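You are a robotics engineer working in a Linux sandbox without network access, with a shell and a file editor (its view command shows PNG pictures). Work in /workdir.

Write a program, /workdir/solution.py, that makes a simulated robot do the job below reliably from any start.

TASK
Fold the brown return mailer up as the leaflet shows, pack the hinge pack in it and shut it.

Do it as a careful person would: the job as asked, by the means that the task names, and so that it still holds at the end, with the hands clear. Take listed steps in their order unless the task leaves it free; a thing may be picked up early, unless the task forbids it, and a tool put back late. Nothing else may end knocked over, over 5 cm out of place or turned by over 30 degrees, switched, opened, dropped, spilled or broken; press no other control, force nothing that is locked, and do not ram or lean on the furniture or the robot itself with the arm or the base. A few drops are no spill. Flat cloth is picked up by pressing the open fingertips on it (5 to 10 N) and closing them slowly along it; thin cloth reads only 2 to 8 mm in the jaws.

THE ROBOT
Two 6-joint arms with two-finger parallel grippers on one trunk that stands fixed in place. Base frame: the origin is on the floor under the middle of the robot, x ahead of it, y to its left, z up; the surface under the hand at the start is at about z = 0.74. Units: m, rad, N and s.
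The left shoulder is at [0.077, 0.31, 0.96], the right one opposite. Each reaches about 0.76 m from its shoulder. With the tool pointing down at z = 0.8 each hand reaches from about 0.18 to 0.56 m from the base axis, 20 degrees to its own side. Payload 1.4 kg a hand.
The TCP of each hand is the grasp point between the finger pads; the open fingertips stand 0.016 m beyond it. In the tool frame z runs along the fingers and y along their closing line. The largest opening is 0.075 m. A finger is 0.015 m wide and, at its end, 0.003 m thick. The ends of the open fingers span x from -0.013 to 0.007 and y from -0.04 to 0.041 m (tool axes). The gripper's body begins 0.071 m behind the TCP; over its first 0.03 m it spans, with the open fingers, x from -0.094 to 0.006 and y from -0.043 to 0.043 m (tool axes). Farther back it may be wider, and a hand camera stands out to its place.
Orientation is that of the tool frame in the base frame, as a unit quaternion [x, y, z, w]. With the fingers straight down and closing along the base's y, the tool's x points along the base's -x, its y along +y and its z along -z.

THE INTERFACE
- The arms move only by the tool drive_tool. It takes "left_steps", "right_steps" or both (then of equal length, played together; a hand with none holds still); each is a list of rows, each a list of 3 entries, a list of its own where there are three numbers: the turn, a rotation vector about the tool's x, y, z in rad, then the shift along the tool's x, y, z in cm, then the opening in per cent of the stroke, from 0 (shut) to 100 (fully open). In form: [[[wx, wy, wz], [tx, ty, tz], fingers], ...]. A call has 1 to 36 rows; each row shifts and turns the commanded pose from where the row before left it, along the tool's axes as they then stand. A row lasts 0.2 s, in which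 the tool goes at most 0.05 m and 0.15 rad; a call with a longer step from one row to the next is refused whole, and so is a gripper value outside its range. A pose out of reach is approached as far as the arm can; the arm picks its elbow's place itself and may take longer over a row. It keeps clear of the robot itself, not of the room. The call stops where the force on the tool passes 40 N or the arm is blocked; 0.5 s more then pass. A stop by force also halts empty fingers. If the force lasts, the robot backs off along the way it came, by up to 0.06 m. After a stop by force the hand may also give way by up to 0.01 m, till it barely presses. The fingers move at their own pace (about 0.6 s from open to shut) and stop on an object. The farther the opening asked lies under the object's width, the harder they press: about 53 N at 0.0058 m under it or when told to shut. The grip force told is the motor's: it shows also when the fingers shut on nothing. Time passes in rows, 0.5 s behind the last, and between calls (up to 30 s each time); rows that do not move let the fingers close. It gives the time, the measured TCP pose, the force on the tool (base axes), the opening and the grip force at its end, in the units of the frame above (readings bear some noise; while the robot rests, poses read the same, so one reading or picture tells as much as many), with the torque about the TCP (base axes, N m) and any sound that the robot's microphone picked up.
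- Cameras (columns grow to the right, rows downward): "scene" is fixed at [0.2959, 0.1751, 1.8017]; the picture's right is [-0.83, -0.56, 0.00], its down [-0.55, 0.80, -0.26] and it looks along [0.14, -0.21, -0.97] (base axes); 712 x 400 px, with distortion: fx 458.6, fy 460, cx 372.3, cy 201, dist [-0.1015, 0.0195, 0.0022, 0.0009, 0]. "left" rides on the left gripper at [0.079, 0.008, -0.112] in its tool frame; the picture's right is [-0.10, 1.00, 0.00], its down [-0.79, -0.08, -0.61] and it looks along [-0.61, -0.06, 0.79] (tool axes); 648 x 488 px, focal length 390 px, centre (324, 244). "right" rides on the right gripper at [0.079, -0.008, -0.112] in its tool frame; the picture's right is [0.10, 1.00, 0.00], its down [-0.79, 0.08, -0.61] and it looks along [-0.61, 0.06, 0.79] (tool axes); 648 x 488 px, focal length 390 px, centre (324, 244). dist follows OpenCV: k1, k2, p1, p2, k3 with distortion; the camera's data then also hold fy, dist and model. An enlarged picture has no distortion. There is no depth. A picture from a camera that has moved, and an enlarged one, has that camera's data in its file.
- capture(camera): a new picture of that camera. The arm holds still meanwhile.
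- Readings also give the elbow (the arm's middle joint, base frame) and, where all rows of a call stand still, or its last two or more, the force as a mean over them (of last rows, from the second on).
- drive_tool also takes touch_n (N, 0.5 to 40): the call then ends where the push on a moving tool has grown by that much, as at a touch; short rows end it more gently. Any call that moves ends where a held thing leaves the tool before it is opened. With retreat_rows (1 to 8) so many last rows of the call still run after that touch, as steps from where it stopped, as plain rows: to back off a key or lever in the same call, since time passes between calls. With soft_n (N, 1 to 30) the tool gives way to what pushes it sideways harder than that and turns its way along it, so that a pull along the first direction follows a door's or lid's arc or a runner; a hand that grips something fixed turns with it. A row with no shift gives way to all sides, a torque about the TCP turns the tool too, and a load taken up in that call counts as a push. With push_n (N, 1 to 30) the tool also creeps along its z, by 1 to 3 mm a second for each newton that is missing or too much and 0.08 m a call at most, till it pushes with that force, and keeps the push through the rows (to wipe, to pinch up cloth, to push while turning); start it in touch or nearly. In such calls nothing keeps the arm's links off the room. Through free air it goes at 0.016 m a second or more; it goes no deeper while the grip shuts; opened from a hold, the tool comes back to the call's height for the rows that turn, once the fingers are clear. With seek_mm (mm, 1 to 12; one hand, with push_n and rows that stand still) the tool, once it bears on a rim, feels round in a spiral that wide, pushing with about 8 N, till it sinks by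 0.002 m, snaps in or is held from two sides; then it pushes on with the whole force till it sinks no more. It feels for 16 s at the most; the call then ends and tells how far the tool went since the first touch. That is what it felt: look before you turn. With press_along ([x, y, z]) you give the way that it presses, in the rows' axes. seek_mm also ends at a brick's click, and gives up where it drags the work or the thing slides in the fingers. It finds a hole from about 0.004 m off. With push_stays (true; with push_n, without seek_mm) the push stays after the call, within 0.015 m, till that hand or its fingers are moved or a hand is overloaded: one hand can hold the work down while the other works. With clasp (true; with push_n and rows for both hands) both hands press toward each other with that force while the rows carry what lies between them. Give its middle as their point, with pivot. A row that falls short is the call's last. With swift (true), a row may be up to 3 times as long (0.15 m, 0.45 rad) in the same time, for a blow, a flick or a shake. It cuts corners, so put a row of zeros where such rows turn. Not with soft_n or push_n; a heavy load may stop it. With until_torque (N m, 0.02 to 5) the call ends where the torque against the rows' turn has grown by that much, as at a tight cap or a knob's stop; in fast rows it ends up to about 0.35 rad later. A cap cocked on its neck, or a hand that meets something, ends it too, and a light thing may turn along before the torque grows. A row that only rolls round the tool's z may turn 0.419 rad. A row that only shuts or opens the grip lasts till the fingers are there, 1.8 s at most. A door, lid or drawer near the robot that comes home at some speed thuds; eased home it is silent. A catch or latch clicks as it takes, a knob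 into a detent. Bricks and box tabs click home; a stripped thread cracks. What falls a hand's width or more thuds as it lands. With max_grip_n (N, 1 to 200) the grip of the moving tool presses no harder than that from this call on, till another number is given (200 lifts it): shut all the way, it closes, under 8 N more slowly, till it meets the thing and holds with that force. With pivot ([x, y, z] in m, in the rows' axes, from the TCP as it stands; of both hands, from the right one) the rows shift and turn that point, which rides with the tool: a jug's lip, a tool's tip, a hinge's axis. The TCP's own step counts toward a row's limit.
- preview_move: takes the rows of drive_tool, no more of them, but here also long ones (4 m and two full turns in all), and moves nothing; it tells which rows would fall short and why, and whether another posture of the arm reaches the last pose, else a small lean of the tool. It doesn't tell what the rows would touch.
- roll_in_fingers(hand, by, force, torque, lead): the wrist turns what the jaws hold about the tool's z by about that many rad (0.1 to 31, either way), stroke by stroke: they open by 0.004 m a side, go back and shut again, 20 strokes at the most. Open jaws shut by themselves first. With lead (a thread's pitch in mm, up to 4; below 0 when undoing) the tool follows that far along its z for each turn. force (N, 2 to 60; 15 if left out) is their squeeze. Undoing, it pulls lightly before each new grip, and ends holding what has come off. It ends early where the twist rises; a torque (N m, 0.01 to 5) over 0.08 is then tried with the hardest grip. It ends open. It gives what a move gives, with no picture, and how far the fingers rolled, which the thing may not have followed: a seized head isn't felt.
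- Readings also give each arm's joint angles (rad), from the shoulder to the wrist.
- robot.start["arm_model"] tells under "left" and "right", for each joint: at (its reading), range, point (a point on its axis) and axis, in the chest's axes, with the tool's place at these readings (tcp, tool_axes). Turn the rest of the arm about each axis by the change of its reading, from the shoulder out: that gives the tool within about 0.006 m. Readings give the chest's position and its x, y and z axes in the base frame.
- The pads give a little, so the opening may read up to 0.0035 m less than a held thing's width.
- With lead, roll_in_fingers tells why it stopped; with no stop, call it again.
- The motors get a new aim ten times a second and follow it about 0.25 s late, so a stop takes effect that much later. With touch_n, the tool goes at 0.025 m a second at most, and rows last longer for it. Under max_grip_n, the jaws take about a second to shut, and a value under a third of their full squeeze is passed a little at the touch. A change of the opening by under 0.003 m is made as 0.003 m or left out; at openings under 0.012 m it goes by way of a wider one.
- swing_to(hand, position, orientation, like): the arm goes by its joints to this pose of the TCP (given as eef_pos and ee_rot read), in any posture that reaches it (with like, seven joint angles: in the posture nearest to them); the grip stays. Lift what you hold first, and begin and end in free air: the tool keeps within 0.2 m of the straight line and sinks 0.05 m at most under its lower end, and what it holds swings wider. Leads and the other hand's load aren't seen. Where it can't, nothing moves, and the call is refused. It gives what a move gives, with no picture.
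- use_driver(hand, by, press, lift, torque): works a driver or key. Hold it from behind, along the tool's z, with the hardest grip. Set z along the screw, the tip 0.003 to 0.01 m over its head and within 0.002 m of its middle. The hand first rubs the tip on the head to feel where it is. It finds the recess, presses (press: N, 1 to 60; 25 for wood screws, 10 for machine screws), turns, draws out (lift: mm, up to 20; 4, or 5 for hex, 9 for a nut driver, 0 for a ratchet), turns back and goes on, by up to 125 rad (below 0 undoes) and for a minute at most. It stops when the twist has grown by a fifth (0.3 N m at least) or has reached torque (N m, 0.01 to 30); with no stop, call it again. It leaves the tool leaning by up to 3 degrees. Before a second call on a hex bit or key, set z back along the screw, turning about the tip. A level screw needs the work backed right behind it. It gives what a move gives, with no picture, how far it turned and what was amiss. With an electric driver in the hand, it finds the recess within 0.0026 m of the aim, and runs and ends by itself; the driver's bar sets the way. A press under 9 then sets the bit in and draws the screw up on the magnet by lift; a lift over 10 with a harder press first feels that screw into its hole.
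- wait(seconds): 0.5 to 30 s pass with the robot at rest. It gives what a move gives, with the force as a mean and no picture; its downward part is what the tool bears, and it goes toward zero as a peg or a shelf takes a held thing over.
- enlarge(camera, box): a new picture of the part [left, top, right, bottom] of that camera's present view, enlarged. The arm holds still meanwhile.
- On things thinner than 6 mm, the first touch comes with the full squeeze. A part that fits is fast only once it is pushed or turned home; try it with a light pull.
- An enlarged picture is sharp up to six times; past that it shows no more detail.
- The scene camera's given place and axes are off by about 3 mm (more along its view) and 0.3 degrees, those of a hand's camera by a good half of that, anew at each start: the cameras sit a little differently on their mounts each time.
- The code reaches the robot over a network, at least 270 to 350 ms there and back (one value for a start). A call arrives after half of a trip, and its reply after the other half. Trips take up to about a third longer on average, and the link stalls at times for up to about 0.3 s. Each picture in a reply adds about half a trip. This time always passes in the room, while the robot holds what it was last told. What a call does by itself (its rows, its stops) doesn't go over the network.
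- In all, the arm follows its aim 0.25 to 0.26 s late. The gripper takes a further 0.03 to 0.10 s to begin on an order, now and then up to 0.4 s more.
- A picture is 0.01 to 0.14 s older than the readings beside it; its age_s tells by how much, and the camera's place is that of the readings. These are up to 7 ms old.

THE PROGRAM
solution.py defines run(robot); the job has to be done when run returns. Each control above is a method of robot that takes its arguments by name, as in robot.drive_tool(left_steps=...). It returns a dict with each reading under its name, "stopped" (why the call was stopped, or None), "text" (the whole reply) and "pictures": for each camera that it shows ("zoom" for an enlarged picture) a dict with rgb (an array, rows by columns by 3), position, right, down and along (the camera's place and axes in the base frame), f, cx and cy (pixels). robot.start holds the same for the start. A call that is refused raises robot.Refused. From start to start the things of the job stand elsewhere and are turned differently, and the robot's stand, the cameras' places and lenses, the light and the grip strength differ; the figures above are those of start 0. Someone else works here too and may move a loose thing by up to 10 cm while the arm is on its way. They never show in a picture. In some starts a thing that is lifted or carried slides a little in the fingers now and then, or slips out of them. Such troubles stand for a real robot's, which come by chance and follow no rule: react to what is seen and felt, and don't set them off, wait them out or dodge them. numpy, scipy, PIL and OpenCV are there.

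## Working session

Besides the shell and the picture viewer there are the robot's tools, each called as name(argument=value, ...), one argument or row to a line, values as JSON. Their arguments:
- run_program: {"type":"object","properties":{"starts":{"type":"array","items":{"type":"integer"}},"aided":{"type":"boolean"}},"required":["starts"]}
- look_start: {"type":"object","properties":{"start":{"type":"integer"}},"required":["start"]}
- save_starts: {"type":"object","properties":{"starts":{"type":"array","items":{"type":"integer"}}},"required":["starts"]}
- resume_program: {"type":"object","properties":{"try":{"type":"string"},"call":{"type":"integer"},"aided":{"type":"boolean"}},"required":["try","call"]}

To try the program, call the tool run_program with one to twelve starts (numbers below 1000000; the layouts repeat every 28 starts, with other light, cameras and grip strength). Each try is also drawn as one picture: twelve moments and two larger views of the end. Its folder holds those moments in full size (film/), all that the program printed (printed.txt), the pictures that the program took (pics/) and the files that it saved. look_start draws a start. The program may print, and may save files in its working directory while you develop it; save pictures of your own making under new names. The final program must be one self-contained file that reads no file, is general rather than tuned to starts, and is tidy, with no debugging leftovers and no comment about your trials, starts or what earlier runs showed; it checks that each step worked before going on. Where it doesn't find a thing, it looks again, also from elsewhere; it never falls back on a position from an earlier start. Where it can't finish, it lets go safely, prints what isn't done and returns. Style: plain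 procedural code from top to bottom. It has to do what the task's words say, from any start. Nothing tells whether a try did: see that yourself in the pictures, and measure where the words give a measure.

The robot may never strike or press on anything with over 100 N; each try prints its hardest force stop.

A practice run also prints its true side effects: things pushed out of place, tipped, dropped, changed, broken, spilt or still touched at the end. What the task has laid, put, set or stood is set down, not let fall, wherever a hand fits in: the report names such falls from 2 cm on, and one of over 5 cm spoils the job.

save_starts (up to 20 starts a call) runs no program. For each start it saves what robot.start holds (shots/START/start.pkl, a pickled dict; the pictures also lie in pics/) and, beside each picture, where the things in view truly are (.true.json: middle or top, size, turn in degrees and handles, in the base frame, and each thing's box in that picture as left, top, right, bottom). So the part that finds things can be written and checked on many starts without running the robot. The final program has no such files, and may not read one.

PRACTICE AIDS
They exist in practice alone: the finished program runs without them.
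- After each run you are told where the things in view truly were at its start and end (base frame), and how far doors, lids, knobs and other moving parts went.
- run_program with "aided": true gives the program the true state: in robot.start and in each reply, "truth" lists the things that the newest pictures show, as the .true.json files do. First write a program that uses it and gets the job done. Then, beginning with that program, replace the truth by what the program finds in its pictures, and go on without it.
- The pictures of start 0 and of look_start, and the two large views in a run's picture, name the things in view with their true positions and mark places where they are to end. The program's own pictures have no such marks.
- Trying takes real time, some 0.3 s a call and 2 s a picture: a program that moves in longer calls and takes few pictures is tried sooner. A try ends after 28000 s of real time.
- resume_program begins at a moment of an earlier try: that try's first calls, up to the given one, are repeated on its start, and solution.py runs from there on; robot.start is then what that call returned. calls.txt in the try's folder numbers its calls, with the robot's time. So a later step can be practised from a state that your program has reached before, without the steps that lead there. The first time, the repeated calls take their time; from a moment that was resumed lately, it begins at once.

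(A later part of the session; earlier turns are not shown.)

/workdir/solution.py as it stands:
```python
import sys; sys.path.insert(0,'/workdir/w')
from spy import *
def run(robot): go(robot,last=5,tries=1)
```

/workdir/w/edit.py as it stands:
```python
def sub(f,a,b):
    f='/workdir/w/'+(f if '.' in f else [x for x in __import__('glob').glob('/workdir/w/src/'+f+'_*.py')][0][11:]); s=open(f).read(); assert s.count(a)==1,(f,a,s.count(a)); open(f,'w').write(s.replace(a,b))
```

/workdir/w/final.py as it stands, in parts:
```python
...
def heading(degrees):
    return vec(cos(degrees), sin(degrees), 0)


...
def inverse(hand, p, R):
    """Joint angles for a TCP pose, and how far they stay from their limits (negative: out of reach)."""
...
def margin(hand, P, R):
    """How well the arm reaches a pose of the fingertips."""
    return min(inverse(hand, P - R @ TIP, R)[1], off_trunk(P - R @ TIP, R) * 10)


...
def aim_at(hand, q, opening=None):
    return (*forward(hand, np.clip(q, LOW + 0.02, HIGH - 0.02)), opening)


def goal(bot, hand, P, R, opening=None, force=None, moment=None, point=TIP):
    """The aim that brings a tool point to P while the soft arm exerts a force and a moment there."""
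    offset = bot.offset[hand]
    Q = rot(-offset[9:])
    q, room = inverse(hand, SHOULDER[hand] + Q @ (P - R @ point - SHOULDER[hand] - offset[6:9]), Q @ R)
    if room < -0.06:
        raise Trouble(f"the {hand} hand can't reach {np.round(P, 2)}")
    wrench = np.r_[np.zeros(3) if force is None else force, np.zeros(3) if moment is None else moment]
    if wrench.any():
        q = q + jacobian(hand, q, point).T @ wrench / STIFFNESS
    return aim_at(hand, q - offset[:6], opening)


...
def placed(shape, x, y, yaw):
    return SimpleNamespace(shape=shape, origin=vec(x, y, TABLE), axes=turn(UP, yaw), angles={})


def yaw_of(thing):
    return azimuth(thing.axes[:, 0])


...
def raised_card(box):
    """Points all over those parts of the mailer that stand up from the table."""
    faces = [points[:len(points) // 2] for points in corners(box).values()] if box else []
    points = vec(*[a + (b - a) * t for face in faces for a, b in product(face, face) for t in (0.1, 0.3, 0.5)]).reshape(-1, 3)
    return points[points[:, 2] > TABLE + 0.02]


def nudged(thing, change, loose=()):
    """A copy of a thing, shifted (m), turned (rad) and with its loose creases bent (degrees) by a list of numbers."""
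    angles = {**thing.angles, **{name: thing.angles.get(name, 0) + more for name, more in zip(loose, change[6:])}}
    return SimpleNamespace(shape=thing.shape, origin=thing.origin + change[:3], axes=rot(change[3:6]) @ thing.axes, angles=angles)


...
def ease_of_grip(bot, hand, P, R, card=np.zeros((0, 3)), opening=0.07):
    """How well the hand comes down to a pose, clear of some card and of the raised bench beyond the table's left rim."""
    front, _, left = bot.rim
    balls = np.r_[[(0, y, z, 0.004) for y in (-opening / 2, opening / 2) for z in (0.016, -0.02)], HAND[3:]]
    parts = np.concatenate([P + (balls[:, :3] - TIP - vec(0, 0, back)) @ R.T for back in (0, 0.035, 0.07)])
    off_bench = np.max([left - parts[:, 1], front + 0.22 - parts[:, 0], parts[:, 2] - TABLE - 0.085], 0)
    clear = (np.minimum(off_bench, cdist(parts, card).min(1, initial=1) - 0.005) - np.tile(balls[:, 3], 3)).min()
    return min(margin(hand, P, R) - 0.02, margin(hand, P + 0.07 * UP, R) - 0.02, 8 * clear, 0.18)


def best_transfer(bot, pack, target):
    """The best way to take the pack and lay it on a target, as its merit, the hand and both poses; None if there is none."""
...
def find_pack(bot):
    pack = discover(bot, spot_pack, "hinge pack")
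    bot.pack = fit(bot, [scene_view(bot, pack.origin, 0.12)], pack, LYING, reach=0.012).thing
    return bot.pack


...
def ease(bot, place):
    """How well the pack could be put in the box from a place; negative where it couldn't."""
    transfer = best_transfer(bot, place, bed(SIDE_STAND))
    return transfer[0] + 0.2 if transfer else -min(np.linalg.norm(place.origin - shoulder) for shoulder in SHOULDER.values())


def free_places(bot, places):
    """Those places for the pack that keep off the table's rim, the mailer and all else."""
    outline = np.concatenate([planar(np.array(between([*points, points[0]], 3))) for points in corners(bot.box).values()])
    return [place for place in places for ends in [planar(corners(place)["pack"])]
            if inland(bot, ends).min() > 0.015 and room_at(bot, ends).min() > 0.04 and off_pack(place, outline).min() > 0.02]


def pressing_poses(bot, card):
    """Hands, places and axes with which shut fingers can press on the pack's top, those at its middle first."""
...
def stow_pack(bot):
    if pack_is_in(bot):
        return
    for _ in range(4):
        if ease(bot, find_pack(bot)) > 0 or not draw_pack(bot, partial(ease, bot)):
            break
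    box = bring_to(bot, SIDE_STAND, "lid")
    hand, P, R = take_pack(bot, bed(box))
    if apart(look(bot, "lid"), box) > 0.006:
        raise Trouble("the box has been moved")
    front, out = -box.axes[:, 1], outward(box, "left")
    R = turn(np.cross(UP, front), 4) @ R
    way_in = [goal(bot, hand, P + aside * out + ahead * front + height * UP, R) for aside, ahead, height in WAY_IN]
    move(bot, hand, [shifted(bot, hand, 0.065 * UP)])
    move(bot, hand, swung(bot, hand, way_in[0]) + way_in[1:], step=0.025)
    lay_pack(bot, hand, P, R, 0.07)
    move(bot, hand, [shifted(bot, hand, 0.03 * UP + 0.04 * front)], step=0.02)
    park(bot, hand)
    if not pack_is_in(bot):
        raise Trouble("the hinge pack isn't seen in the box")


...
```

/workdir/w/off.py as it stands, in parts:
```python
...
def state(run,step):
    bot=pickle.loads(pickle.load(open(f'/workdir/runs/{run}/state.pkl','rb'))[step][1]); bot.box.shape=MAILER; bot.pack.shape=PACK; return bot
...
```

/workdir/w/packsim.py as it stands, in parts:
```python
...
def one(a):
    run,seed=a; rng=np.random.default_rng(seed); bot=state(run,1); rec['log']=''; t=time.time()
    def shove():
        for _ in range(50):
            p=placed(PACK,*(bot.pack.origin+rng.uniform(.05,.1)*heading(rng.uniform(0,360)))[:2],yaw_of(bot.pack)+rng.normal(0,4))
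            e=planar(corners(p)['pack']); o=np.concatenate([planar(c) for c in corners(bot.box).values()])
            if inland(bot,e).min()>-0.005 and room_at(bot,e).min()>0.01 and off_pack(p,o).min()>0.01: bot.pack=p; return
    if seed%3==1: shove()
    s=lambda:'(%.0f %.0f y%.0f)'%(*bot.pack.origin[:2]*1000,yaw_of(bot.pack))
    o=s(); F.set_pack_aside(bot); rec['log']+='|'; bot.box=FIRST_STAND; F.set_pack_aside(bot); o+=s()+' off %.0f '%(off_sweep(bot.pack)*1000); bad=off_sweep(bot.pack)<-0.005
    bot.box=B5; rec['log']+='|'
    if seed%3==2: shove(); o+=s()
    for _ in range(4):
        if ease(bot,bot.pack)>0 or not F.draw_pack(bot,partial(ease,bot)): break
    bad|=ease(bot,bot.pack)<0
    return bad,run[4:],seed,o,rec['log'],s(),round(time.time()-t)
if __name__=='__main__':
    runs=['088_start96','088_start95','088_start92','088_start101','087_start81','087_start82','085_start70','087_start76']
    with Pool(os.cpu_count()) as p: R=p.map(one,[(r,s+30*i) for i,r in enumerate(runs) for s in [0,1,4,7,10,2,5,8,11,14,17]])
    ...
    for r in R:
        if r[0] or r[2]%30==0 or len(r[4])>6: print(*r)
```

```bash
cd /workdir; for r in 096_start1005 096_start1009; do echo $r; grep -E "RIM|PACK|STEP|draw_pack|take_pack|lay_pack" runs/$r/log.txt | grep -vE "enlarge|capture" | sed -E 's/ (L|R)[A-Z]+=[0-9-]+//g' | cut -c1-150; done; cd w; python3 - <<'E'
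from off import *
bot=state('096_start1009',5); print(bot.rim, bot.pack.origin, yaw_of(bot.pack))
p=placed(PACK,0.628,0.23,-90); bot.pack=p
print('ease',ease(bot,p)); card=raised_card(bot.box)
print(len(pressing_poses(bot,card)))
pl=free_places(bot,[placed(PACK,*(p.origin+l*heading(w))[:2],-90) for w,l in product(range(0,360,20),(.04,.07,.1))]); print(len(pl),[(np.round(q.origin[:2],2).tolist(),round(ease(bot,q),2)) for q in pl])
print(F.best_transfer(bot,p,bed(bot.box)), bot.box.origin,yaw_of(bot.box))
E
```

```text
096_start1005
== STEP 0 find the mailer and the hinge pack after call 0
  RIM [ 0.3  -0.6   0.25]
  PACK at 694 14 y91 err -3.0 3.3 y0.7 sh0.64
  RIM [ 0.3  -0.6   0.25]
== STEP 1 lay the blank ready after call 39
  PACK at 694 14 y91 err -2.9 3.2 y0.6 sh0.64
[42] come_to<draw_pack l(-213 275 43) f(-9 -13 -1) c9 g0  |463 -245 741 y-78 t0 P691,18,753,y-89,t0
[46] draw_pack<set_pack_aside l(-318 283 27) f(-5 -4 -4) c6 g0  |463 -245 741 y-78 t0 P686,112,753,y-89,t0
[47] withdraw<draw_pack l(-318 283 83) f(-6 -12 0) c6 g0  |463 -245 741 y-78 t0 P686,112,753,y-89,t0
[48] park<draw_pack l(-669 -45 180) f(-2 -4 -1) c2 g0  |463 -245 741 y-78 t0 P686,112,753,y-89,t0
  PACK at 689 108 y92 err -4.2 3.4 y1.5 sh0.63
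  PACK at 689 110 y92 err -2.6 3.4 y1.3 sh0.64
== STEP 2 raise the front and the back wall after call 127
== STEP 3 fold the left ears and side wall after call 193
== STEP 4 fold the right ears and side wall after call 287
== STEP 5 pack the hinge pack after call 376
  PACK at 689 110 y92 err -2.6 3.5 y1.3 sh0.64
[392] come_to<draw_pack l(-132 289 42) f(8 29 1) c9 g0 B=89 |408 7 741 y-89 t0 P686,112,753,y-89,t0
[393] draw_pack<stow_pack l(-133 189 25) f(0 -4 -5) c6 g0 B=89 F=90 |408 7 741 y-89 t0 P598,109,753,y-88,t0
[394] withdraw<draw_pack l(-133 188 81) f(2 4 2) c3 g0 B=89 F=90 |408 7 741 y-89 t0 P598,109,753,y-88,t0
[395] park<draw_pack l(-397 -114 182) f(-3 5 1) c2 g0 F=90 |408 7 741 y-89 t0 P598,109,753,y-88,t0
  PACK at 602 107 y92 err -2.0 2.4 y0.7 sh0.66
[400] take_pack<stow_pack l(-100 179 80) f(2 7 1) c12 g70 B=89 F=90 |408 7 741 y-89 t0 P598,109,753,y-88,t0
[402] take_pack<stow_pack l(-101 183 81) f(-1 -1 -1) c5 g70 B=89 F=90 |408 7 741 y-89 t0 P598,109,753,y-88,t0
[404] come_to<take_pack l(-102 190 34) f(0 3 0) c3 g70 B=89 F=90 |408 7 741 y-89 t0 P598,109,753,y-88,t0
[407] take_pack<stow_pack l(-104 199 17) f(1 6 -0) c2 g54 B=89 F=90 |408 7 741 y-89 t0 P601,109,753,y-88,t0
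[408] take_pack<stow_pack l(-105 188 43) f(7 21 4) c11 g54 B=89 F=90 |408 7 741 y-89 t0 P590,113,777,y-88,t1
[414] trace<lay_pack l(1 -2 68) f(-3 -1 -1) c2 g54 B=89 F=90 |406 9 741 y-86 t0 P405,5,804,y92,t17
[415] trace<lay_pack l(-2 -3 46) f(-6 -5 -1) c9 g54 B=89 F=90 |406 9 741 y-86 t0 P404,8,782,y92,t16
[416] trace<lay_pack l(1 -2 30) f(-4 -4 -0) c2 g54 B=89 F=90 |406 9 741 y-86 t0 P405,6,766,y91,t17
[417] lay_pack<stow_pack l(1 -2 26) f(-2 -1 -6) c5 g53 B=89 F=90 |406 9 741 y-86 t0 P405,6,763,y91,t17
[418] lay_pack<stow_pack l(-1 -2 81) f(-6 -7 -0) c6 g60 B=89 F=90 |405 9 741 y-86 t0 P406,6,756,y91,t0
== STEP 6 fold the right wing after call 426
096_start1009
== STEP 0 find the mailer and the hinge pack after call 0
  RIM [ 0.25 -0.56  0.33]
  PACK at 638 131 y89 err 1.5 -1.1 y-0.2 sh0.71
  RIM [ 0.25 -0.58  0.33]
== STEP 1 lay the blank ready after call 41
  PACK at 638 131 y89 err 1.6 -1.1 y-0.1 sh0.64
[44] come_to<draw_pack l(-322 31 45) f(1 -2 -1) c4 g0  |449 -132 741 y-120 t0 P634,132,753,y-91,t0
[46] draw_pack<set_pack_aside l(-404 -34 27) f(0 -9 -5) c6 g0  |449 -132 741 y-120 t0 P628,230,753,y-90,t0
[47] withdraw<draw_pack l(-402 -34 83) f(-1 2 2) c1 g0  |449 -132 741 y-120 t0 P628,230,753,y-90,t0
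[48] park<draw_pack l(-382 -403 178) f(1 -3 1) c2 g0  |449 -132 741 y-120 t0 P628,230,753,y-90,t0
  PACK at 631 228 y90 err 0.9 -1.8 y-0.3 sh0.68
  PACK at 631 227 y90 err 0.5 -1.2 y-0.1 sh0.68
== STEP 2 raise the front and the back wall after call 117
== STEP 3 fold the left ears and side wall after call 183
== STEP 4 fold the right ears and side wall after call 275
== STEP 5 pack the hinge pack after call 369
  PACK at 631 227 y90 err 0.5 -1.3 y-0.1 sh0.65
[378] take_pack<stow_pack l(-237 197 80) f(2 17 3) c14 g70 B=89 F=90 |410 -2 741 y-91 t0 P628,230,753,y-90,t0
== TROUBLE pack the hinge pack : the hinge pack lies out of reach @ stow_pack take_pack
(np.float64(0.2520000000000001), np.float64(-0.576), np.float64(0.33200000000000085)) [0.63094985 0.22745594 0.73999999] 89.79507208510239
ease 0.1364370479853304
83
40 [([0.67, 0.23], np.float64(-0.65)), ([0.7, 0.23], np.float64(-0.68)), ([0.73, 0.23], np.float64(-0.71)), ([0.67, 0.24], np.float64(-0.65)), ([0.69, 0.25], np.float64(-0.67)), ([0.72, 0.26], np.float64(-0.7)), ([0.66, 0.26], np.float64(-0.64)), ([0.65, 0.26], np.float64(-0.63)), ([0.61, 0.26], np.float64(0.33)), ([0.6, 0.26], np.float64(0.33)), ([0.59, 0.24], np.float64(0.33)), ([0.56, 0.25], np.float64(0.37)), ([0.53, 0.26], np.float64(0.4)), ([0.59, 0.23], np.float64(0.33)), ([0.56, 0.23], np.float64(0.37)), ([0.53, 0.23], np.float64(0.4)), ([0.59, 0.22], np.float64(0.33)), ([0.56, 0.21], np.float64(0.37)), ([0.53, 0.2], np.float64(0.4)), ([0.6, 0.2], np.float64(0.33)), ([0.57, 0.19], np.float64(0.34)), ([0.55, 0.17], np.float64(0.37)), ([0.61, 0.2], np.float64(0.3)), ([0.59, 0.17], np.float64(0.32)), ([0.58, 0.14], np.float64(0.32)), ([0.62, 0.19], np.float64(0.22)), ([0.62, 0.16], np.float64(0.22)), ([0.61, 0.13], np.float64(0.29)), ([0.63, 0.19], np.float64(-0.63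)), ([0.64, 0.16], np.float64(-0.64)), ([0.65, 0.13], np.float64(-0.65)), ([0.65, 0.2], np.float64(-0.64)), ([0.66, 0.17], np.float64(-0.66)), ([0.68, 0.14], np.float64(-0.67)), ([0.66, 0.2], np.float64(-0.64)), ([0.68, 0.19], np.float64(-0.67)), ([0.7, 0.17], np.float64(-0.69)), ([0.67, 0.22], np.float64(-0.65)), ([0.69, 0.21], np.float64(-0.68)), ([0.72, 0.2], np.float64(-0.71))]
(np.float64(-0.0635612269148436), 'left', (array([0.628, 0.23 , 0.751]), array([[ 6.12323400e-17, -9.78147601e-01,  2.07911691e-01],
       [-1.00000000e+00, -5.98942664e-17,  1.27309193e-17],
       [ 0.00000000e+00, -2.07911691e-01, -9.78147601e-01]])), (array([ 0.40951643, -0.00666032,  0.751     ]), array([[ 0.01327992,  0.99991182,  0.        ],
       [ 0.99991182, -0.01327992,  0.        ],
       [ 0.        ,  0.        , -1.        ]]))) [ 0.41251616 -0.00670016  0.73999998] -90.76090553375346
```

```bash
cd /workdir; w/S 096_start1005 404 418; grep -h "trace<lay_pack" runs/08[789]*/log.txt runs/09[24]*/log.txt | grep -oE "l\(-?[0-9] -?[0-9]+ (6|7)[0-9]\).*" | grep -oE "y-?[0-9]+,t[0-9]+" | tr '\n' ' '
```

```text
[404] come_to l(-102 190 34) f(0 3 0) c3 g70 |408 7 y-89 P598,109,753,y-88,t0
[405] trace l(-103 194 33) f(6 20 3) c13 g70 |408 7 y-89 P598,109,753,y-88,t0
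[406] trace l(-104 193 36) f(4 16 2) c4 g70 |408 7 y-89 P598,109,753,y-88,t0
[407] take_pack l(-104 199 17) f(1 6 -0) c2 g54 |408 7 y-89 P601,109,753,y-88,t0
[408] take_pack l(-105 188 43) f(7 21 4) c11 g54 |408 7 y-89 P590,113,777,y-88,t1
  SEEN at 410 4 y-89 err -2.2 -0.9 y0.6 sh1.02 n144 lid=2 // 
[410] stow_pack l(-107 182 97) f(75 238 62) c8 g54 |408 7 y-89 P594,111,844,y-88,t1
[411] stow_pack l(-49 -41 92) f(219 215 48) c5 g54 |406 9 y-86 P367,55,828,y91,t16
[412] stow_pack l(2 -6 80) f(-3 -2 -0) c8 g54 |406 9 y-86 P401,3,816,y92,t16
[413] trace l(0 -2 80) f(-3 -2 0) c8 g54 |406 9 y-86 P404,6,815,y92,t17
[414] trace l(1 -2 68) f(-3 -1 -1) c2 g54 |406 9 y-86 P405,5,804,y92,t17
[415] trace l(-2 -3 46) f(-6 -5 -1) c9 g54 |406 9 y-86 P404,8,782,y92,t16
[416] trace l(1 -2 30) f(-4 -4 -0) c2 g54 |406 9 y-86 P405,6,766,y91,t17
[417] lay_pack l(1 -2 26) f(-2 -1 -6) c5 g53 |406 9 y-86 P405,6,763,y91,t17
[418] lay_pack l(-1 -2 81) f(-6 -7 -0) c6 g60 |405 9 y-86 P406,6,756,y91,t0
y-92,t1 y92,t16 y-89,t8 y-90,t8 y-91,t5 y-90,t8 y-91,t7 y-90,t4 y-92,t4 
```

```bash
cd /workdir/w; python3 - <<'E'
from edit import sub
sub('a','''def goal(bot, hand, P, R, opening=None, force=None, moment=None, point=TIP):
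    """The aim that brings a tool point to P while the soft arm exerts a force and a moment there."""
    offset = bot.offset[hand]
    Q = rot(-offset[9:])
    q, room = inverse(hand, SHOULDER[hand] + Q @ (P - R @ point - SHOULDER[hand] - offset[6:9]), Q @ R)
''','''def from_shoulder(bot, hand, P, R):
    """A pose with the shift and turn of the shoulder taken out."""
    Q = rot(-bot.offset[hand][9:])
    return SHOULDER[hand] + Q @ (P - SHOULDER[hand] - bot.offset[hand][6:9]), Q @ R


def goal(bot, hand, P, R, opening=None, force=None, moment=None, point=TIP):
    """The aim that brings a tool point to P while the soft arm exerts a force and a moment there."""
    q, room = inverse(hand, *from_shoulder(bot, hand, P - R @ point, R))
''')
sub('a','''    return aim_at(hand, q - offset[:6], opening)''','''    return aim_at(hand, q - bot.offset[hand][:6], opening)''')
sub('d','''    return min(margin(hand, P, R) - 0.02, margin(hand, P + 0.07 * UP, R) - 0.02, 8 * clear, 0.18)
''','''    room = min(margin(hand, *from_shoulder(bot, hand, P + height * UP, R)) for height in (0, 0.07))
    return min(room - 0.02, 8 * clear, 0.18)
''')
sub('f','''ease(bot, find_pack(bot)) > 0 or''','''ease(bot, find_pack(bot)) > 0.26 or''')
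sub('packsim.py','''if ease(bot,bot.pack)>0 or not''','''if ease(bot,bot.pack)>0.26 or not''')
sub('packsim.py','''    bad|=ease(bot,bot.pack)<0
''','''    es=[ease(bot,nudged(bot.pack,vec(x,y,0,0,0,w))) for x,y,w in ((0,0,0),(.005,0,0),(.003,.004,.03),(.003,-.004,-.03))]; bad|=min(es)<0; o+=str(np.round(es,2))
''')
sub('packsim.py',"""'087_start76']""","""'087_start76','096_start1005','096_start1009','094_start109','094_start206']""")
sub('packsim.py',"""or r[2]%30==0 or len(r[4])>6""","""or len(r[4])>6""")
E
./mk; nproc; time python3 packsim.py
```

```text
2
132 bad 0 max time 12
False start101 94 (571 -53 y89)(662 128 y89) off 7 [0.33 0.32 0.32 0.31] ddd||dd (557 166 y89) 10
real	5m52.727s
user	11m5.263s
sys	0m6.131s
```

```bash
cd /workdir; w/mk; cp w/final.py solution.py
```

```text
(no output)
```

run_program(
  starts=[1014,1015,1016,1017,1018,1019,1020,1021,1022,1023],
  aided=false,
)

```text
start 1014: the program ran to its end; ended at 1175 s after 584 calls; force stops 0; side effects: none; picture: runs/097_start1014/film.png
truly, at the start (base frame, m): brown return mailer middle [0.4, -0.064, 0.741], turned 28.0 degrees; hinge pack middle [0.582, 0.238, 0.753], turned -89.0 degrees; brown return mailer inside top [0.398, -0.061, 0.743], turned 28.0 degrees; brown return mailer left outer wall middle [0.294, -0.12, 0.741], turned to -0.0 degrees (shut 90.0, open 0.0); brown return mailer left wall top middle [0.267, -0.134, 0.741], turned to 0.0 degrees (shut 90.0, open 0.0); brown return mailer left back ear middle [0.263, -0.047, 0.741], turned to 0.0 degrees (shut 90.0, open 0.0); brown return mailer left inner wall middle [0.241, -0.147, 0.741], turned to 0.0 degrees (shut 90.0, open 0.0); brown return mailer left front ear middle [0.336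, -0.187, 0.741], turned to -0.0 degrees (shut 90.0, open 0.0); brown return mailer back wall middle [0.362, 0.007, 0.741], turned to -0.0 degrees (shut 90.0, open 0.0); brown return mailer front wall middle [0.437, -0.135, 0.741], turned to 0.0 degrees (shut 90.0, open 0.0); brown return mailer left lid wing middle [0.236, 0.031, 0.741], turned to 0.0 degrees (shut 90.0, open 0.0); brown return mailer lid middle [0.326, 0.077, 0.741], turned to -0.0 degrees (shut 90.0, open 0.0); brown return mailer right outer wall middle [0.506, -0.008, 0.741], turned to -0.0 degrees (shut 90.0, open 0.0); brown return mailer right back ear middle [0.463, 0.059, 0.741], turned to 0.0 degrees (shut 90.0, open 0.0); brown return mailer right front ear middle [0.537, -0.082, 0.741], turned to -0.0 degrees (shut 90.0, open 0.0); brown return mailer right wall top middle [0.532, 0.005, 0.741], turned to 0.0 degrees (shut 90.0, open 0.0)
truly, at the end (base frame, m): brown return mailer middle [0.432, -0.008, 0.741], turned -150.0 degrees; hinge pack middle [0.447, -0.029, 0.756], turned -150.0 degrees; brown return mailer inside top [0.434, -0.011, 0.743], turned -150.0 degrees; brown return mailer right wall top middle [0.354, -0.053, 0.795], turned to 80.2 degrees (shut 90.0, open 0.0); brown return mailer right outer wall middle [0.351, -0.055, 0.768], turned to 89.6 degrees (shut 90.0, open 0.0); brown return mailer right inner wall middle [0.357, -0.051, 0.77], turned to 98.9 degrees (shut 90.0, open 0.0); brown return mailer right lid wing middle [0.361, -0.049, 0.773], turned to 88.8 degrees (shut 90.0, open 0.0); brown return mailer front wall middle [0.404, 0.039, 0.768], turned to 89.1 degrees (shut 90.0, open 0.0); seat cover middle [0.612, -0.619, 0.798], its own corners [[0.482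, -0.736, 0.799], [0.73, -0.741, 0.799], [0.737, -0.509, 0.799], [0.489, -0.504, 0.799]], 100% lying open; brown return mailer tuck flap middle [0.406, 0.037, 0.767], turned to 88.5 degrees (shut 90.0, open 0.0); stool seat board middle [0.61, -0.62, 0.789], turned 0.0 degrees; brown return mailer back wall middle [0.459, -0.054, 0.768], turned to 91.4 degrees (shut 90.0, open 0.0); brown return mailer left wall top middle [0.51, 0.038, 0.795], turned to 80.9 degrees (shut 90.0, open 0.0); brown return mailer lid middle [0.432, -0.008, 0.792], turned to 91.0 degrees (shut 90.0, open 0.0); brown return mailer left lid wing middle [0.503, 0.034, 0.773], turned to 88.8 degrees (shut 90.0, open 0.0); brown return mailer left inner wall middle [0.506, 0.036, 0.77], turned to 98.3 degrees (shut 90.0, open 0.0)
truly, parts that move: brown return mailer left outer wall turns from 90 (shut) to 0 (open) degrees: -0 at the start, -0.2 to 90.6 on the way, 89.5 at the end; brown return mailer left wall top turns from 90 (shut) to 0 (open) degrees: 0 at the start, -0.1 to 92.2 on the way, 80.9 at the end; brown return mailer left back ear turns from 90 (shut) to 0 (open) degrees: 0 at the start, -17.1 to 147.1 on the way, 89.5 at the end; brown return mailer left inner wall turns from 90 (shut) to 0 (open) degrees: 0 at the start, 0 to 108.2 on the way, 98.3 at the end; brown return mailer left front ear turns from 90 (shut) to 0 (open) degrees: -0 at the start, -0 to 165.6 on the way, 89.5 at the end; brown return mailer back wall turns from 90 (shut) to 0 (open) degrees: -0 at the start, -0 to 143.9 on the way, 91.4 at the end; brown return mailer front wall turns from 90 (shut) to 0 (open) degrees: 0 at the start, -0.1 to 113.9 on the way, 89.1 at the end; brown return mailer left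 lid wing turns from 90 (shut) to 0 (open) degrees: 0 at the start, 0 to 142.9 on the way, 88.8 at the end
The mailer is folded, packed and shut.

start 1015: the program ran to its end; ended at 1377 s after 681 calls; force stops 1, the hardest at 40 N; side effects: none; picture: runs/097_start1015/film.png
truly, at the start (base frame, m): brown return mailer middle [0.491, -0.164, 0.741], turned -172.0 degrees; hinge pack middle [0.663, 0.141, 0.753], turned -90.0 degrees; brown return mailer inside top [0.491, -0.168, 0.743], turned -172.0 degrees; brown return mailer right back ear middle [0.389, -0.257, 0.741], turned to 0.0 degrees (shut 90.0, open 0.0); brown return mailer right wall top middle [0.342, -0.183, 0.741], turned to -0.0 degrees (shut 90.0, open 0.0); brown return mailer right inner wall middle [0.313, -0.187, 0.741], turned to -0.0 degrees (shut 90.0, open 0.0); brown return mailer right outer wall middle [0.372, -0.179, 0.741], turned to -0.0 degrees (shut 90.0, open 0.0); brown return mailer right lid wing middle [0.411, -0.336, 0.741], turned to 0.0 degrees (shut 90.0, open 0.0); brown return mailer back wall middle [0.501, -0.244, 0.741], turned to -0.0 degrees (shut 90.0, open 0.0); brown return mailer right front ear middle [0.368, -0.1, 0.741], turned to -0.0 degrees (shut 90.0, open 0.0); brown return mailer lid middle [0.511, -0.322, 0.741], turned to -0.0 degrees (shut 90.0, open 0.0); brown return mailer tuck flap middle [0.521, -0.396, 0.741], turned to -0.0 degrees (shut 90.0, open 0.0); brown return mailer front wall middle [0.48, -0.084, 0.741], turned to 0.0 degrees (shut 90.0, open 0.0); brown return mailer left lid wing middle [0.612, -0.31, 0.741], turned to 0.0 degrees (shut 90.0, open 0.0); brown return mailer left back ear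 middle [0.613, -0.227, 0.741], turned to 0.0 degrees (shut 90.0, open 0.0); brown return mailer left outer wall middle [0.61, -0.148, 0.741], turned to -0.0 degrees (shut 90.0, open 0.0)
truly, at the end (base frame, m): brown return mailer middle [0.416, 0.011, 0.741], turned -150.0 degrees; hinge pack middle [0.426, -0.013, 0.756], turned -150.0 degrees; brown return mailer inside top [0.419, 0.007, 0.743], turned -150.0 degrees; brown return mailer right wall top middle [0.339, -0.035, 0.795], turned to 79.7 degrees (shut 90.0, open 0.0); brown return mailer front wall middle [0.389, 0.058, 0.768], turned to 89.2 degrees (shut 90.0, open 0.0); brown return mailer tuck flap middle [0.391, 0.055, 0.767], turned to 88.3 degrees (shut 90.0, open 0.0); brown return mailer right outer wall middle [0.336, -0.036, 0.768], turned to 89.6 degrees (shut 90.0, open 0.0); brown return mailer right inner wall middle [0.342, -0.033, 0.77], turned to 99.4 degrees (shut 90.0, open 0.0); brown return mailer right lid wing middle [0.345, -0.031, 0.773], turned to 88.8 degrees (shut 90.0, open 0.0); brown return mailer left wall top middle [0.494, 0.056, 0.795], turned to 77.3 degrees (shut 90.0, open 0.0); brown return mailer back wall middle [0.443, -0.035, 0.768], turned to 91.3 degrees (shut 90.0, open 0.0); brown return mailer left lid wing middle [0.488, 0.052, 0.773], turned to 88.8 degrees (shut 90.0, open 0.0); brown return mailer lid middle [0.417, 0.01, 0.792], turned to 91.2 degrees (shut 90.0, open 0.0); brown return mailer left inner wall middle [0.491, 0.054, 0.77], turned to 101.7 degrees (shut 90.0, open 0.0); brown return mailer left outer wall middle [0.497, 0.058, 0.768], turned to 89.6 degrees (shut 90.0, open 0.0)
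truly, parts that move: brown return mailer right back ear turns from 90 (shut) to 0 (open) degrees: 0 at the start, -12.3 to 152.6 on the way, 89.5 at the end; brown return mailer right wall top turns from 90 (shut) to 0 (open) degrees: -0 at the start, -0.2 to 99.4 on the way, 79.7 at the end; brown return mailer right inner wall turns from 90 (shut) to 0 (open) degrees: -0 at the start, -0.1 to 104.8 on the way, 99.4 at the end; brown return mailer right outer wall turns from 90 (shut) to 0 (open) degrees: -0 at the start, -0.7 to 90.5 on the way, 89.6 at the end; brown return mailer right lid wing turns from 90 (shut) to 0 (open) degrees: 0 at the start, -1 to 141.4 on the way, 88.8 at the end; brown return mailer back wall turns from 90 (shut) to 0 (open) degrees: -0 at the start, -0 to 142 on the way, 91.3 at the end; brown return mailer right front ear turns from 90 (shut) to 0 (open) degrees: -0 at the start, -0 to 167.6 on the way, 89.5 at the end; brown return mailer lid turns from 90 (shut) to 0 (open) degrees: -0 at the start, -1.5 to 91.2 on the way, 91.2 at the end
Trying to fold the left ears and side wall: a move was cut short.
Trying to pack the hinge pack: the hinge pack lies out of reach.
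The mailer is folded, packed and shut.

start 1016: the program ran to its end; ended at 1166 s after 588 calls; force stops 0; side effects: none; picture: runs/097_start1016/film.png
truly, at the start (base frame, m): brown return mailer middle [0.399, -0.235, 0.741], turned -112.0 degrees; hinge pack middle [0.533, 0.016, 0.753], turned -88.0 degrees; brown return mailer inside top [0.403, -0.237, 0.743], turned -112.0 degrees; brown return mailer right front ear middle [0.283, -0.311, 0.741], turned to -0.0 degrees (shut 90.0, open 0.0); brown return mailer front wall middle [0.325, -0.205, 0.741], turned to -0.0 degrees (shut 90.0, open 0.0); brown return mailer right outer wall middle [0.354, -0.346, 0.741], turned to -0.0 degrees (shut 90.0, open 0.0); brown return mailer right wall top middle [0.343, -0.374, 0.741], turned to 0.0 degrees (shut 90.0, open 0.0); brown return mailer right inner wall middle [0.332, -0.401, 0.741], turned to 0.0 degrees (shut 90.0, open 0.0); brown return mailer right back ear middle [0.43, -0.37, 0.741], turned to 0.0 degrees (shut 90.0, open 0.0); brown return mailer left front ear middle [0.368, -0.1, 0.741], turned to -0.0 degrees (shut 90.0, open 0.0); brown return mailer back wall middle [0.474, -0.266, 0.741], turned to -0.0 degrees (shut 90.0, open 0.0); brown return mailer left outer wall middle [0.444, -0.124, 0.741], turned to -0.0 degrees (shut 90.0, open 0.0); brown return mailer left wall top middle [0.455, -0.096, 0.741], turned to 0.0 degrees (shut 90.0, open 0.0); brown return mailer left back ear middle [0.515, -0.16, 0.741], turned to 0.0 degrees (shut 90.0, open 0.0); brown return mailer right lid wing middle [0.51, -0.389, 0.741], turned to 0.0 degrees (shut 90.0, open 0.0); brown return mailer lid middle [0.547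, -0.295, 0.741], turned to -0.0 degrees (shut 90.0, open 0.0)
truly, at the end (base frame, m): brown return mailer middle [0.411, -0.001, 0.741], turned -151.0 degrees; hinge pack middle [0.424, -0.024, 0.756], turned -151.0 degrees; brown return mailer inside top [0.413, -0.005, 0.743], turned -151.0 degrees; brown return mailer right wall top middle [0.333, -0.045, 0.795], turned to 80.0 degrees (shut 90.0, open 0.0); brown return mailer right outer wall middle [0.33, -0.047, 0.768], turned to 89.6 degrees (shut 90.0, open 0.0); brown return mailer front wall middle [0.385, 0.046, 0.768], turned to 89.2 degrees (shut 90.0, open 0.0); brown return mailer right inner wall middle [0.336, -0.044, 0.77], turned to 99.1 degrees (shut 90.0, open 0.0); brown return mailer right lid wing middle [0.34, -0.042, 0.773], turned to 88.8 degrees (shut 90.0, open 0.0); brown return mailer tuck flap middle [0.386, 0.043, 0.767], turned to 88.3 degrees (shut 90.0, open 0.0); brown return mailer back wall middle [0.437, -0.048, 0.768], turned to 91.3 degrees (shut 90.0, open 0.0); brown return mailer left wall top middle [0.49, 0.043, 0.795], turned to 78.1 degrees (shut 90.0, open 0.0); brown return mailer left lid wing middle [0.483, 0.039, 0.773], turned to 88.8 degrees (shut 90.0, open 0.0); brown return mailer left inner wall middle [0.487, 0.041, 0.77], turned to 101.0 degrees (shut 90.0, open 0.0); brown return mailer left outer wall middle [0.493, 0.044, 0.768], turned to 89.6 degrees (shut 90.0, open 0.0); brown return mailer lid middle [0.412, -0.002, 0.792], turned to 91.2 degrees (shut 90.0, open 0.0)
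truly, parts that move: brown return mailer right front ear turns from 90 (shut) to 0 (open) degrees: -0 at the start, -0 to 165.9 on the way, 89.5 at the end; brown return mailer front wall turns from 90 (shut) to 0 (open) degrees: -0 at the start, -0 to 114.4 on the way, 89.2 at the end; brown return mailer right outer wall turns from 90 (shut) to 0 (open) degrees: -0 at the start, -0 to 90.5 on the way, 89.6 at the end; brown return mailer right wall top turns from 90 (shut) to 0 (open) degrees: 0 at the start, 0 to 99.5 on the way, 80 at the end; brown return mailer right inner wall turns from 90 (shut) to 0 (open) degrees: 0 at the start, 0 to 103.5 on the way, 99.1 at the end; brown return mailer right back ear turns from 90 (shut) to 0 (open) degrees: 0 at the start, -15.7 to 151.2 on the way, 89.5 at the end; brown return mailer left front ear turns from 90 (shut) to 0 (open) degrees: -0 at the start, -0 to 164.8 on the way, 89.5 at the end; brown return mailer back wall turns from 90 (shut) to 0 (open) degrees: -0 at the start, -0 to 143.4 on the way, 91.3 at the end
The mailer is folded, packed and shut.

start 1017: the program ran to its end; ended at 1105 s after 545 calls; force stops 0; side effects: none; picture: runs/097_start1017/film.png
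truly, at the start (base frame, m): brown return mailer middle [0.427, 0.002, 0.741], turned -150.0 degrees; hinge pack middle [0.609, 0.237, 0.753], turned -89.0 degrees; brown return mailer inside top [0.429, -0.002, 0.743], turned -150.0 degrees; brown return mailer right wall top middle [0.297, -0.074, 0.741], turned to 0.0 degrees (shut 90.0, open 0.0); brown return mailer right inner wall middle [0.272, -0.088, 0.741], turned to 0.0 degrees (shut 90.0, open 0.0); brown return mailer right back ear middle [0.368, -0.124, 0.741], turned to 0.0 degrees (shut 90.0, open 0.0); brown return mailer right outer wall middle [0.323, -0.059, 0.741], turned to -0.0 degrees (shut 90.0, open 0.0); brown return mailer right lid wing middle [0.42, -0.188, 0.741], turned to 0.0 degrees (shut 90.0, open 0.0); brown return mailer right front ear middle [0.289, 0.013, 0.741], turned to -0.0 degrees (shut 90.0, open 0.0); brown return mailer back wall middle [0.467, -0.068, 0.741], turned to -0.0 degrees (shut 90.0, open 0.0); brown return mailer front wall middle [0.387, 0.071, 0.741], turned to 0.0 degrees (shut 90.0, open 0.0); brown return mailer lid middle [0.507, -0.136, 0.741], turned to -0.0 degrees (shut 90.0, open 0.0); brown return mailer left front ear middle [0.485, 0.127, 0.741], turned to -0.0 degrees (shut 90.0, open 0.0); brown return mailer tuck flap middle [0.544, -0.201, 0.741], turned to -0.0 degrees (shut 90.0, open 0.0); brown return mailer left back ear middle [0.565, -0.01, 0.741], turned to 0.0 degrees (shut 90.0, open 0.0); brown return mailer left lid wing middle [0.595, -0.087, 0.741], turned to 0.0 degrees (shut 90.0, open 0.0)
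truly, at the end (base frame, m): brown return mailer middle [0.434, -0.001, 0.741], turned -149.0 degrees; hinge pack middle [0.446, -0.023, 0.756], turned -149.0 degrees; brown return mailer inside top [0.436, -0.004, 0.743], turned -149.0 degrees; brown return mailer right wall top middle [0.356, -0.047, 0.795], turned to 80.2 degrees (shut 90.0, open 0.0); brown return mailer right outer wall middle [0.354, -0.048, 0.768], turned to 89.6 degrees (shut 90.0, open 0.0); brown return mailer right inner wall middle [0.36, -0.045, 0.77], turned to 98.9 degrees (shut 90.0, open 0.0); brown return mailer right lid wing middle [0.363, -0.043, 0.773], turned to 88.8 degrees (shut 90.0, open 0.0); brown return mailer front wall middle [0.406, 0.046, 0.768], turned to 89.1 degrees (shut 90.0, open 0.0); brown return mailer tuck flap middle [0.407, 0.044, 0.767], turned to 88.4 degrees (shut 90.0, open 0.0); brown return mailer back wall middle [0.461, -0.046, 0.768], turned to 91.4 degrees (shut 90.0, open 0.0); brown return mailer left wall top middle [0.511, 0.046, 0.795], turned to 81.4 degrees (shut 90.0, open 0.0); brown return mailer left lid wing middle [0.505, 0.042, 0.773], turned to 88.8 degrees (shut 90.0, open 0.0); brown return mailer left inner wall middle [0.508, 0.044, 0.77], turned to 97.8 degrees (shut 90.0, open 0.0); brown return mailer lid middle [0.434, -0.001, 0.792], turned to 91.1 degrees (shut 90.0, open 0.0); brown return mailer left outer wall middle [0.514, 0.047, 0.768], turned to 89.5 degrees (shut 90.0, open 0.0); seat cover middle [0.662, -0.619, 0.798], its own corners [[0.532, -0.736, 0.799], [0.78, -0.741, 0.799], [0.787, -0.509, 0.799], [0.539, -0.504, 0.799]], 100% lying open
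truly, parts that move: brown return mailer right wall top turns from 90 (shut) to 0 (open) degrees: 0 at the start, 0 to 99.4 on the way, 80.2 at the end; brown return mailer right inner wall turns from 90 (shut) to 0 (open) degrees: 0 at the start, 0 to 106.8 on the way, 98.9 at the end; brown return mailer right back ear turns from 90 (shut) to 0 (open) degrees: 0 at the start, -26.1 to 154.3 on the way, 89.5 at the end; brown return mailer right outer wall turns from 90 (shut) to 0 (open) degrees: -0 at the start, -0 to 90.5 on the way, 89.6 at the end; brown return mailer right lid wing turns from 90 (shut) to 0 (open) degrees: 0 at the start, -0.3 to 142.8 on the way, 88.8 at the end; brown return mailer right front ear turns from 90 (shut) to 0 (open) degrees: -0 at the start, -0 to 168 on the way, 89.5 at the end; brown return mailer back wall turns from 90 (shut) to 0 (open) degrees: -0 at the start, -0 to 147.1 on the way, 91.4 at the end; brown return mailer front wall turns from 90 (shut) to 0 (open) degrees: 0 at the start, -0.1 to 114.5 on the way, 89.1 at the end
The mailer is folded, packed and shut.

start 1018: the program ran to its end; ended at 1812 s after 585 calls; force stops 0; side effects: seat cover was pushed out of place; picture: runs/097_start1018/film.png
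truly, at the start (base frame, m): brown return mailer middle [0.37, -0.097, 0.741], turned -123.0 degrees; hinge pack middle [0.52, 0.118, 0.753], turned -89.0 degrees; brown return mailer inside top [0.374, -0.099, 0.743], turned -123.0 degrees; brown return mailer right back ear middle [0.376, -0.235, 0.741], turned to 0.0 degrees (shut 90.0, open 0.0); brown return mailer right outer wall middle [0.306, -0.198, 0.741], turned to -0.0 degrees (shut 90.0, open 0.0); brown return mailer right wall top middle [0.289, -0.223, 0.741], turned to 0.0 degrees (shut 90.0, open 0.0); brown return mailer right inner wall middle [0.274, -0.248, 0.741], turned to 0.0 degrees (shut 90.0, open 0.0); brown return mailer right lid wing middle [0.451, -0.269, 0.741], turned to 0.0 degrees (shut 90.0, open 0.0); brown return mailer back wall middle [0.438, -0.141, 0.741], turned to -0.0 degrees (shut 90.0, open 0.0); brown return mailer right front ear middle [0.242, -0.15, 0.741], turned to -0.0 degrees (shut 90.0, open 0.0); brown return mailer lid middle [0.505, -0.183, 0.741], turned to -0.0 degrees (shut 90.0, open 0.0); brown return mailer front wall middle [0.303, -0.054, 0.741], turned to 0.0 degrees (shut 90.0, open 0.0); brown return mailer tuck flap middle [0.568, -0.224, 0.741], turned to -0.0 degrees (shut 90.0, open 0.0); brown return mailer left back ear middle [0.498, -0.044, 0.741], turned to 0.0 degrees (shut 90.0, open 0.0); brown return mailer left lid wing middle [0.56, -0.099, 0.741], turned to 0.0 degrees (shut 90.0, open 0.0); brown return mailer left outer wall middle [0.435, 0.004, 0.741], turned to -0.0 degrees (shut 90.0, open 0.0)
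truly, at the end (base frame, m): brown return mailer middle [0.385, -0.167, 0.742], turned -180.0 degrees; hinge pack middle [0.52, 0.118, 0.753], turned -89.0 degrees; brown return mailer inside top [0.385, -0.171, 0.743], turned -180.0 degrees; brown return mailer right lid wing middle [0.284, -0.328, 0.742], turned to 0.0 degrees (shut 90.0, open 0.0); brown return mailer tuck flap middle [0.385, -0.402, 0.742], turned to -0.0 degrees (shut 90.0, open 0.0); island right top drawer middle [0.601, 0.564, 0.65], slid to 0.0 (shut 0.0, open 0.351)
truly, parts that move: brown return mailer right back ear turns from 90 (shut) to 0 (open) degrees: 0 at the start, 0 to 0 on the way, 0 at the end; brown return mailer right outer wall turns from 90 (shut) to 0 (open) degrees: -0 at the start, -0 to -0 on the way, 0 at the end; brown return mailer right wall top turns from 90 (shut) to 0 (open) degrees: 0 at the start, 0 to 0 on the way, 0 at the end; brown return mailer right inner wall turns from 90 (shut) to 0 (open) degrees: 0 at the start, 0 to 0 on the way, 0 at the end; brown return mailer right lid wing turns from 90 (shut) to 0 (open) degrees: 0 at the start, -0.1 to 0 on the way, 0 at the end; brown return mailer back wall turns from 90 (shut) to 0 (open) degrees: -0 at the start, -0 to -0 on the way, -0 at the end; brown return mailer right front ear turns from 90 (shut) to 0 (open) degrees: -0 at the start, -0 to -0 on the way, 0 at the end; brown return mailer lid turns from 90 (shut) to 0 (open) degrees: -0 at the start, -0 to 0.1 on the way, 0 at the end
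Trying to lay the blank ready: no room is found for the hinge pack.
Trying to lay the blank ready: no room is found for the hinge pack.
Trying to lay the blank ready: no room is found for the hinge pack.
Trying to lay the blank ready: no room is found for the hinge pack.
Not done: lay the blank ready; raise the front and the back wall; fold the left ears and side wall; fold the right ears and side wall; pack the hinge pack; fold the right wing; fold the left wing; fold the flap; shut the lid

start 1019: the program ran to its end; ended at 1158 s after 583 calls; force stops 0; side effects: none; picture: runs/097_start1019/film.png
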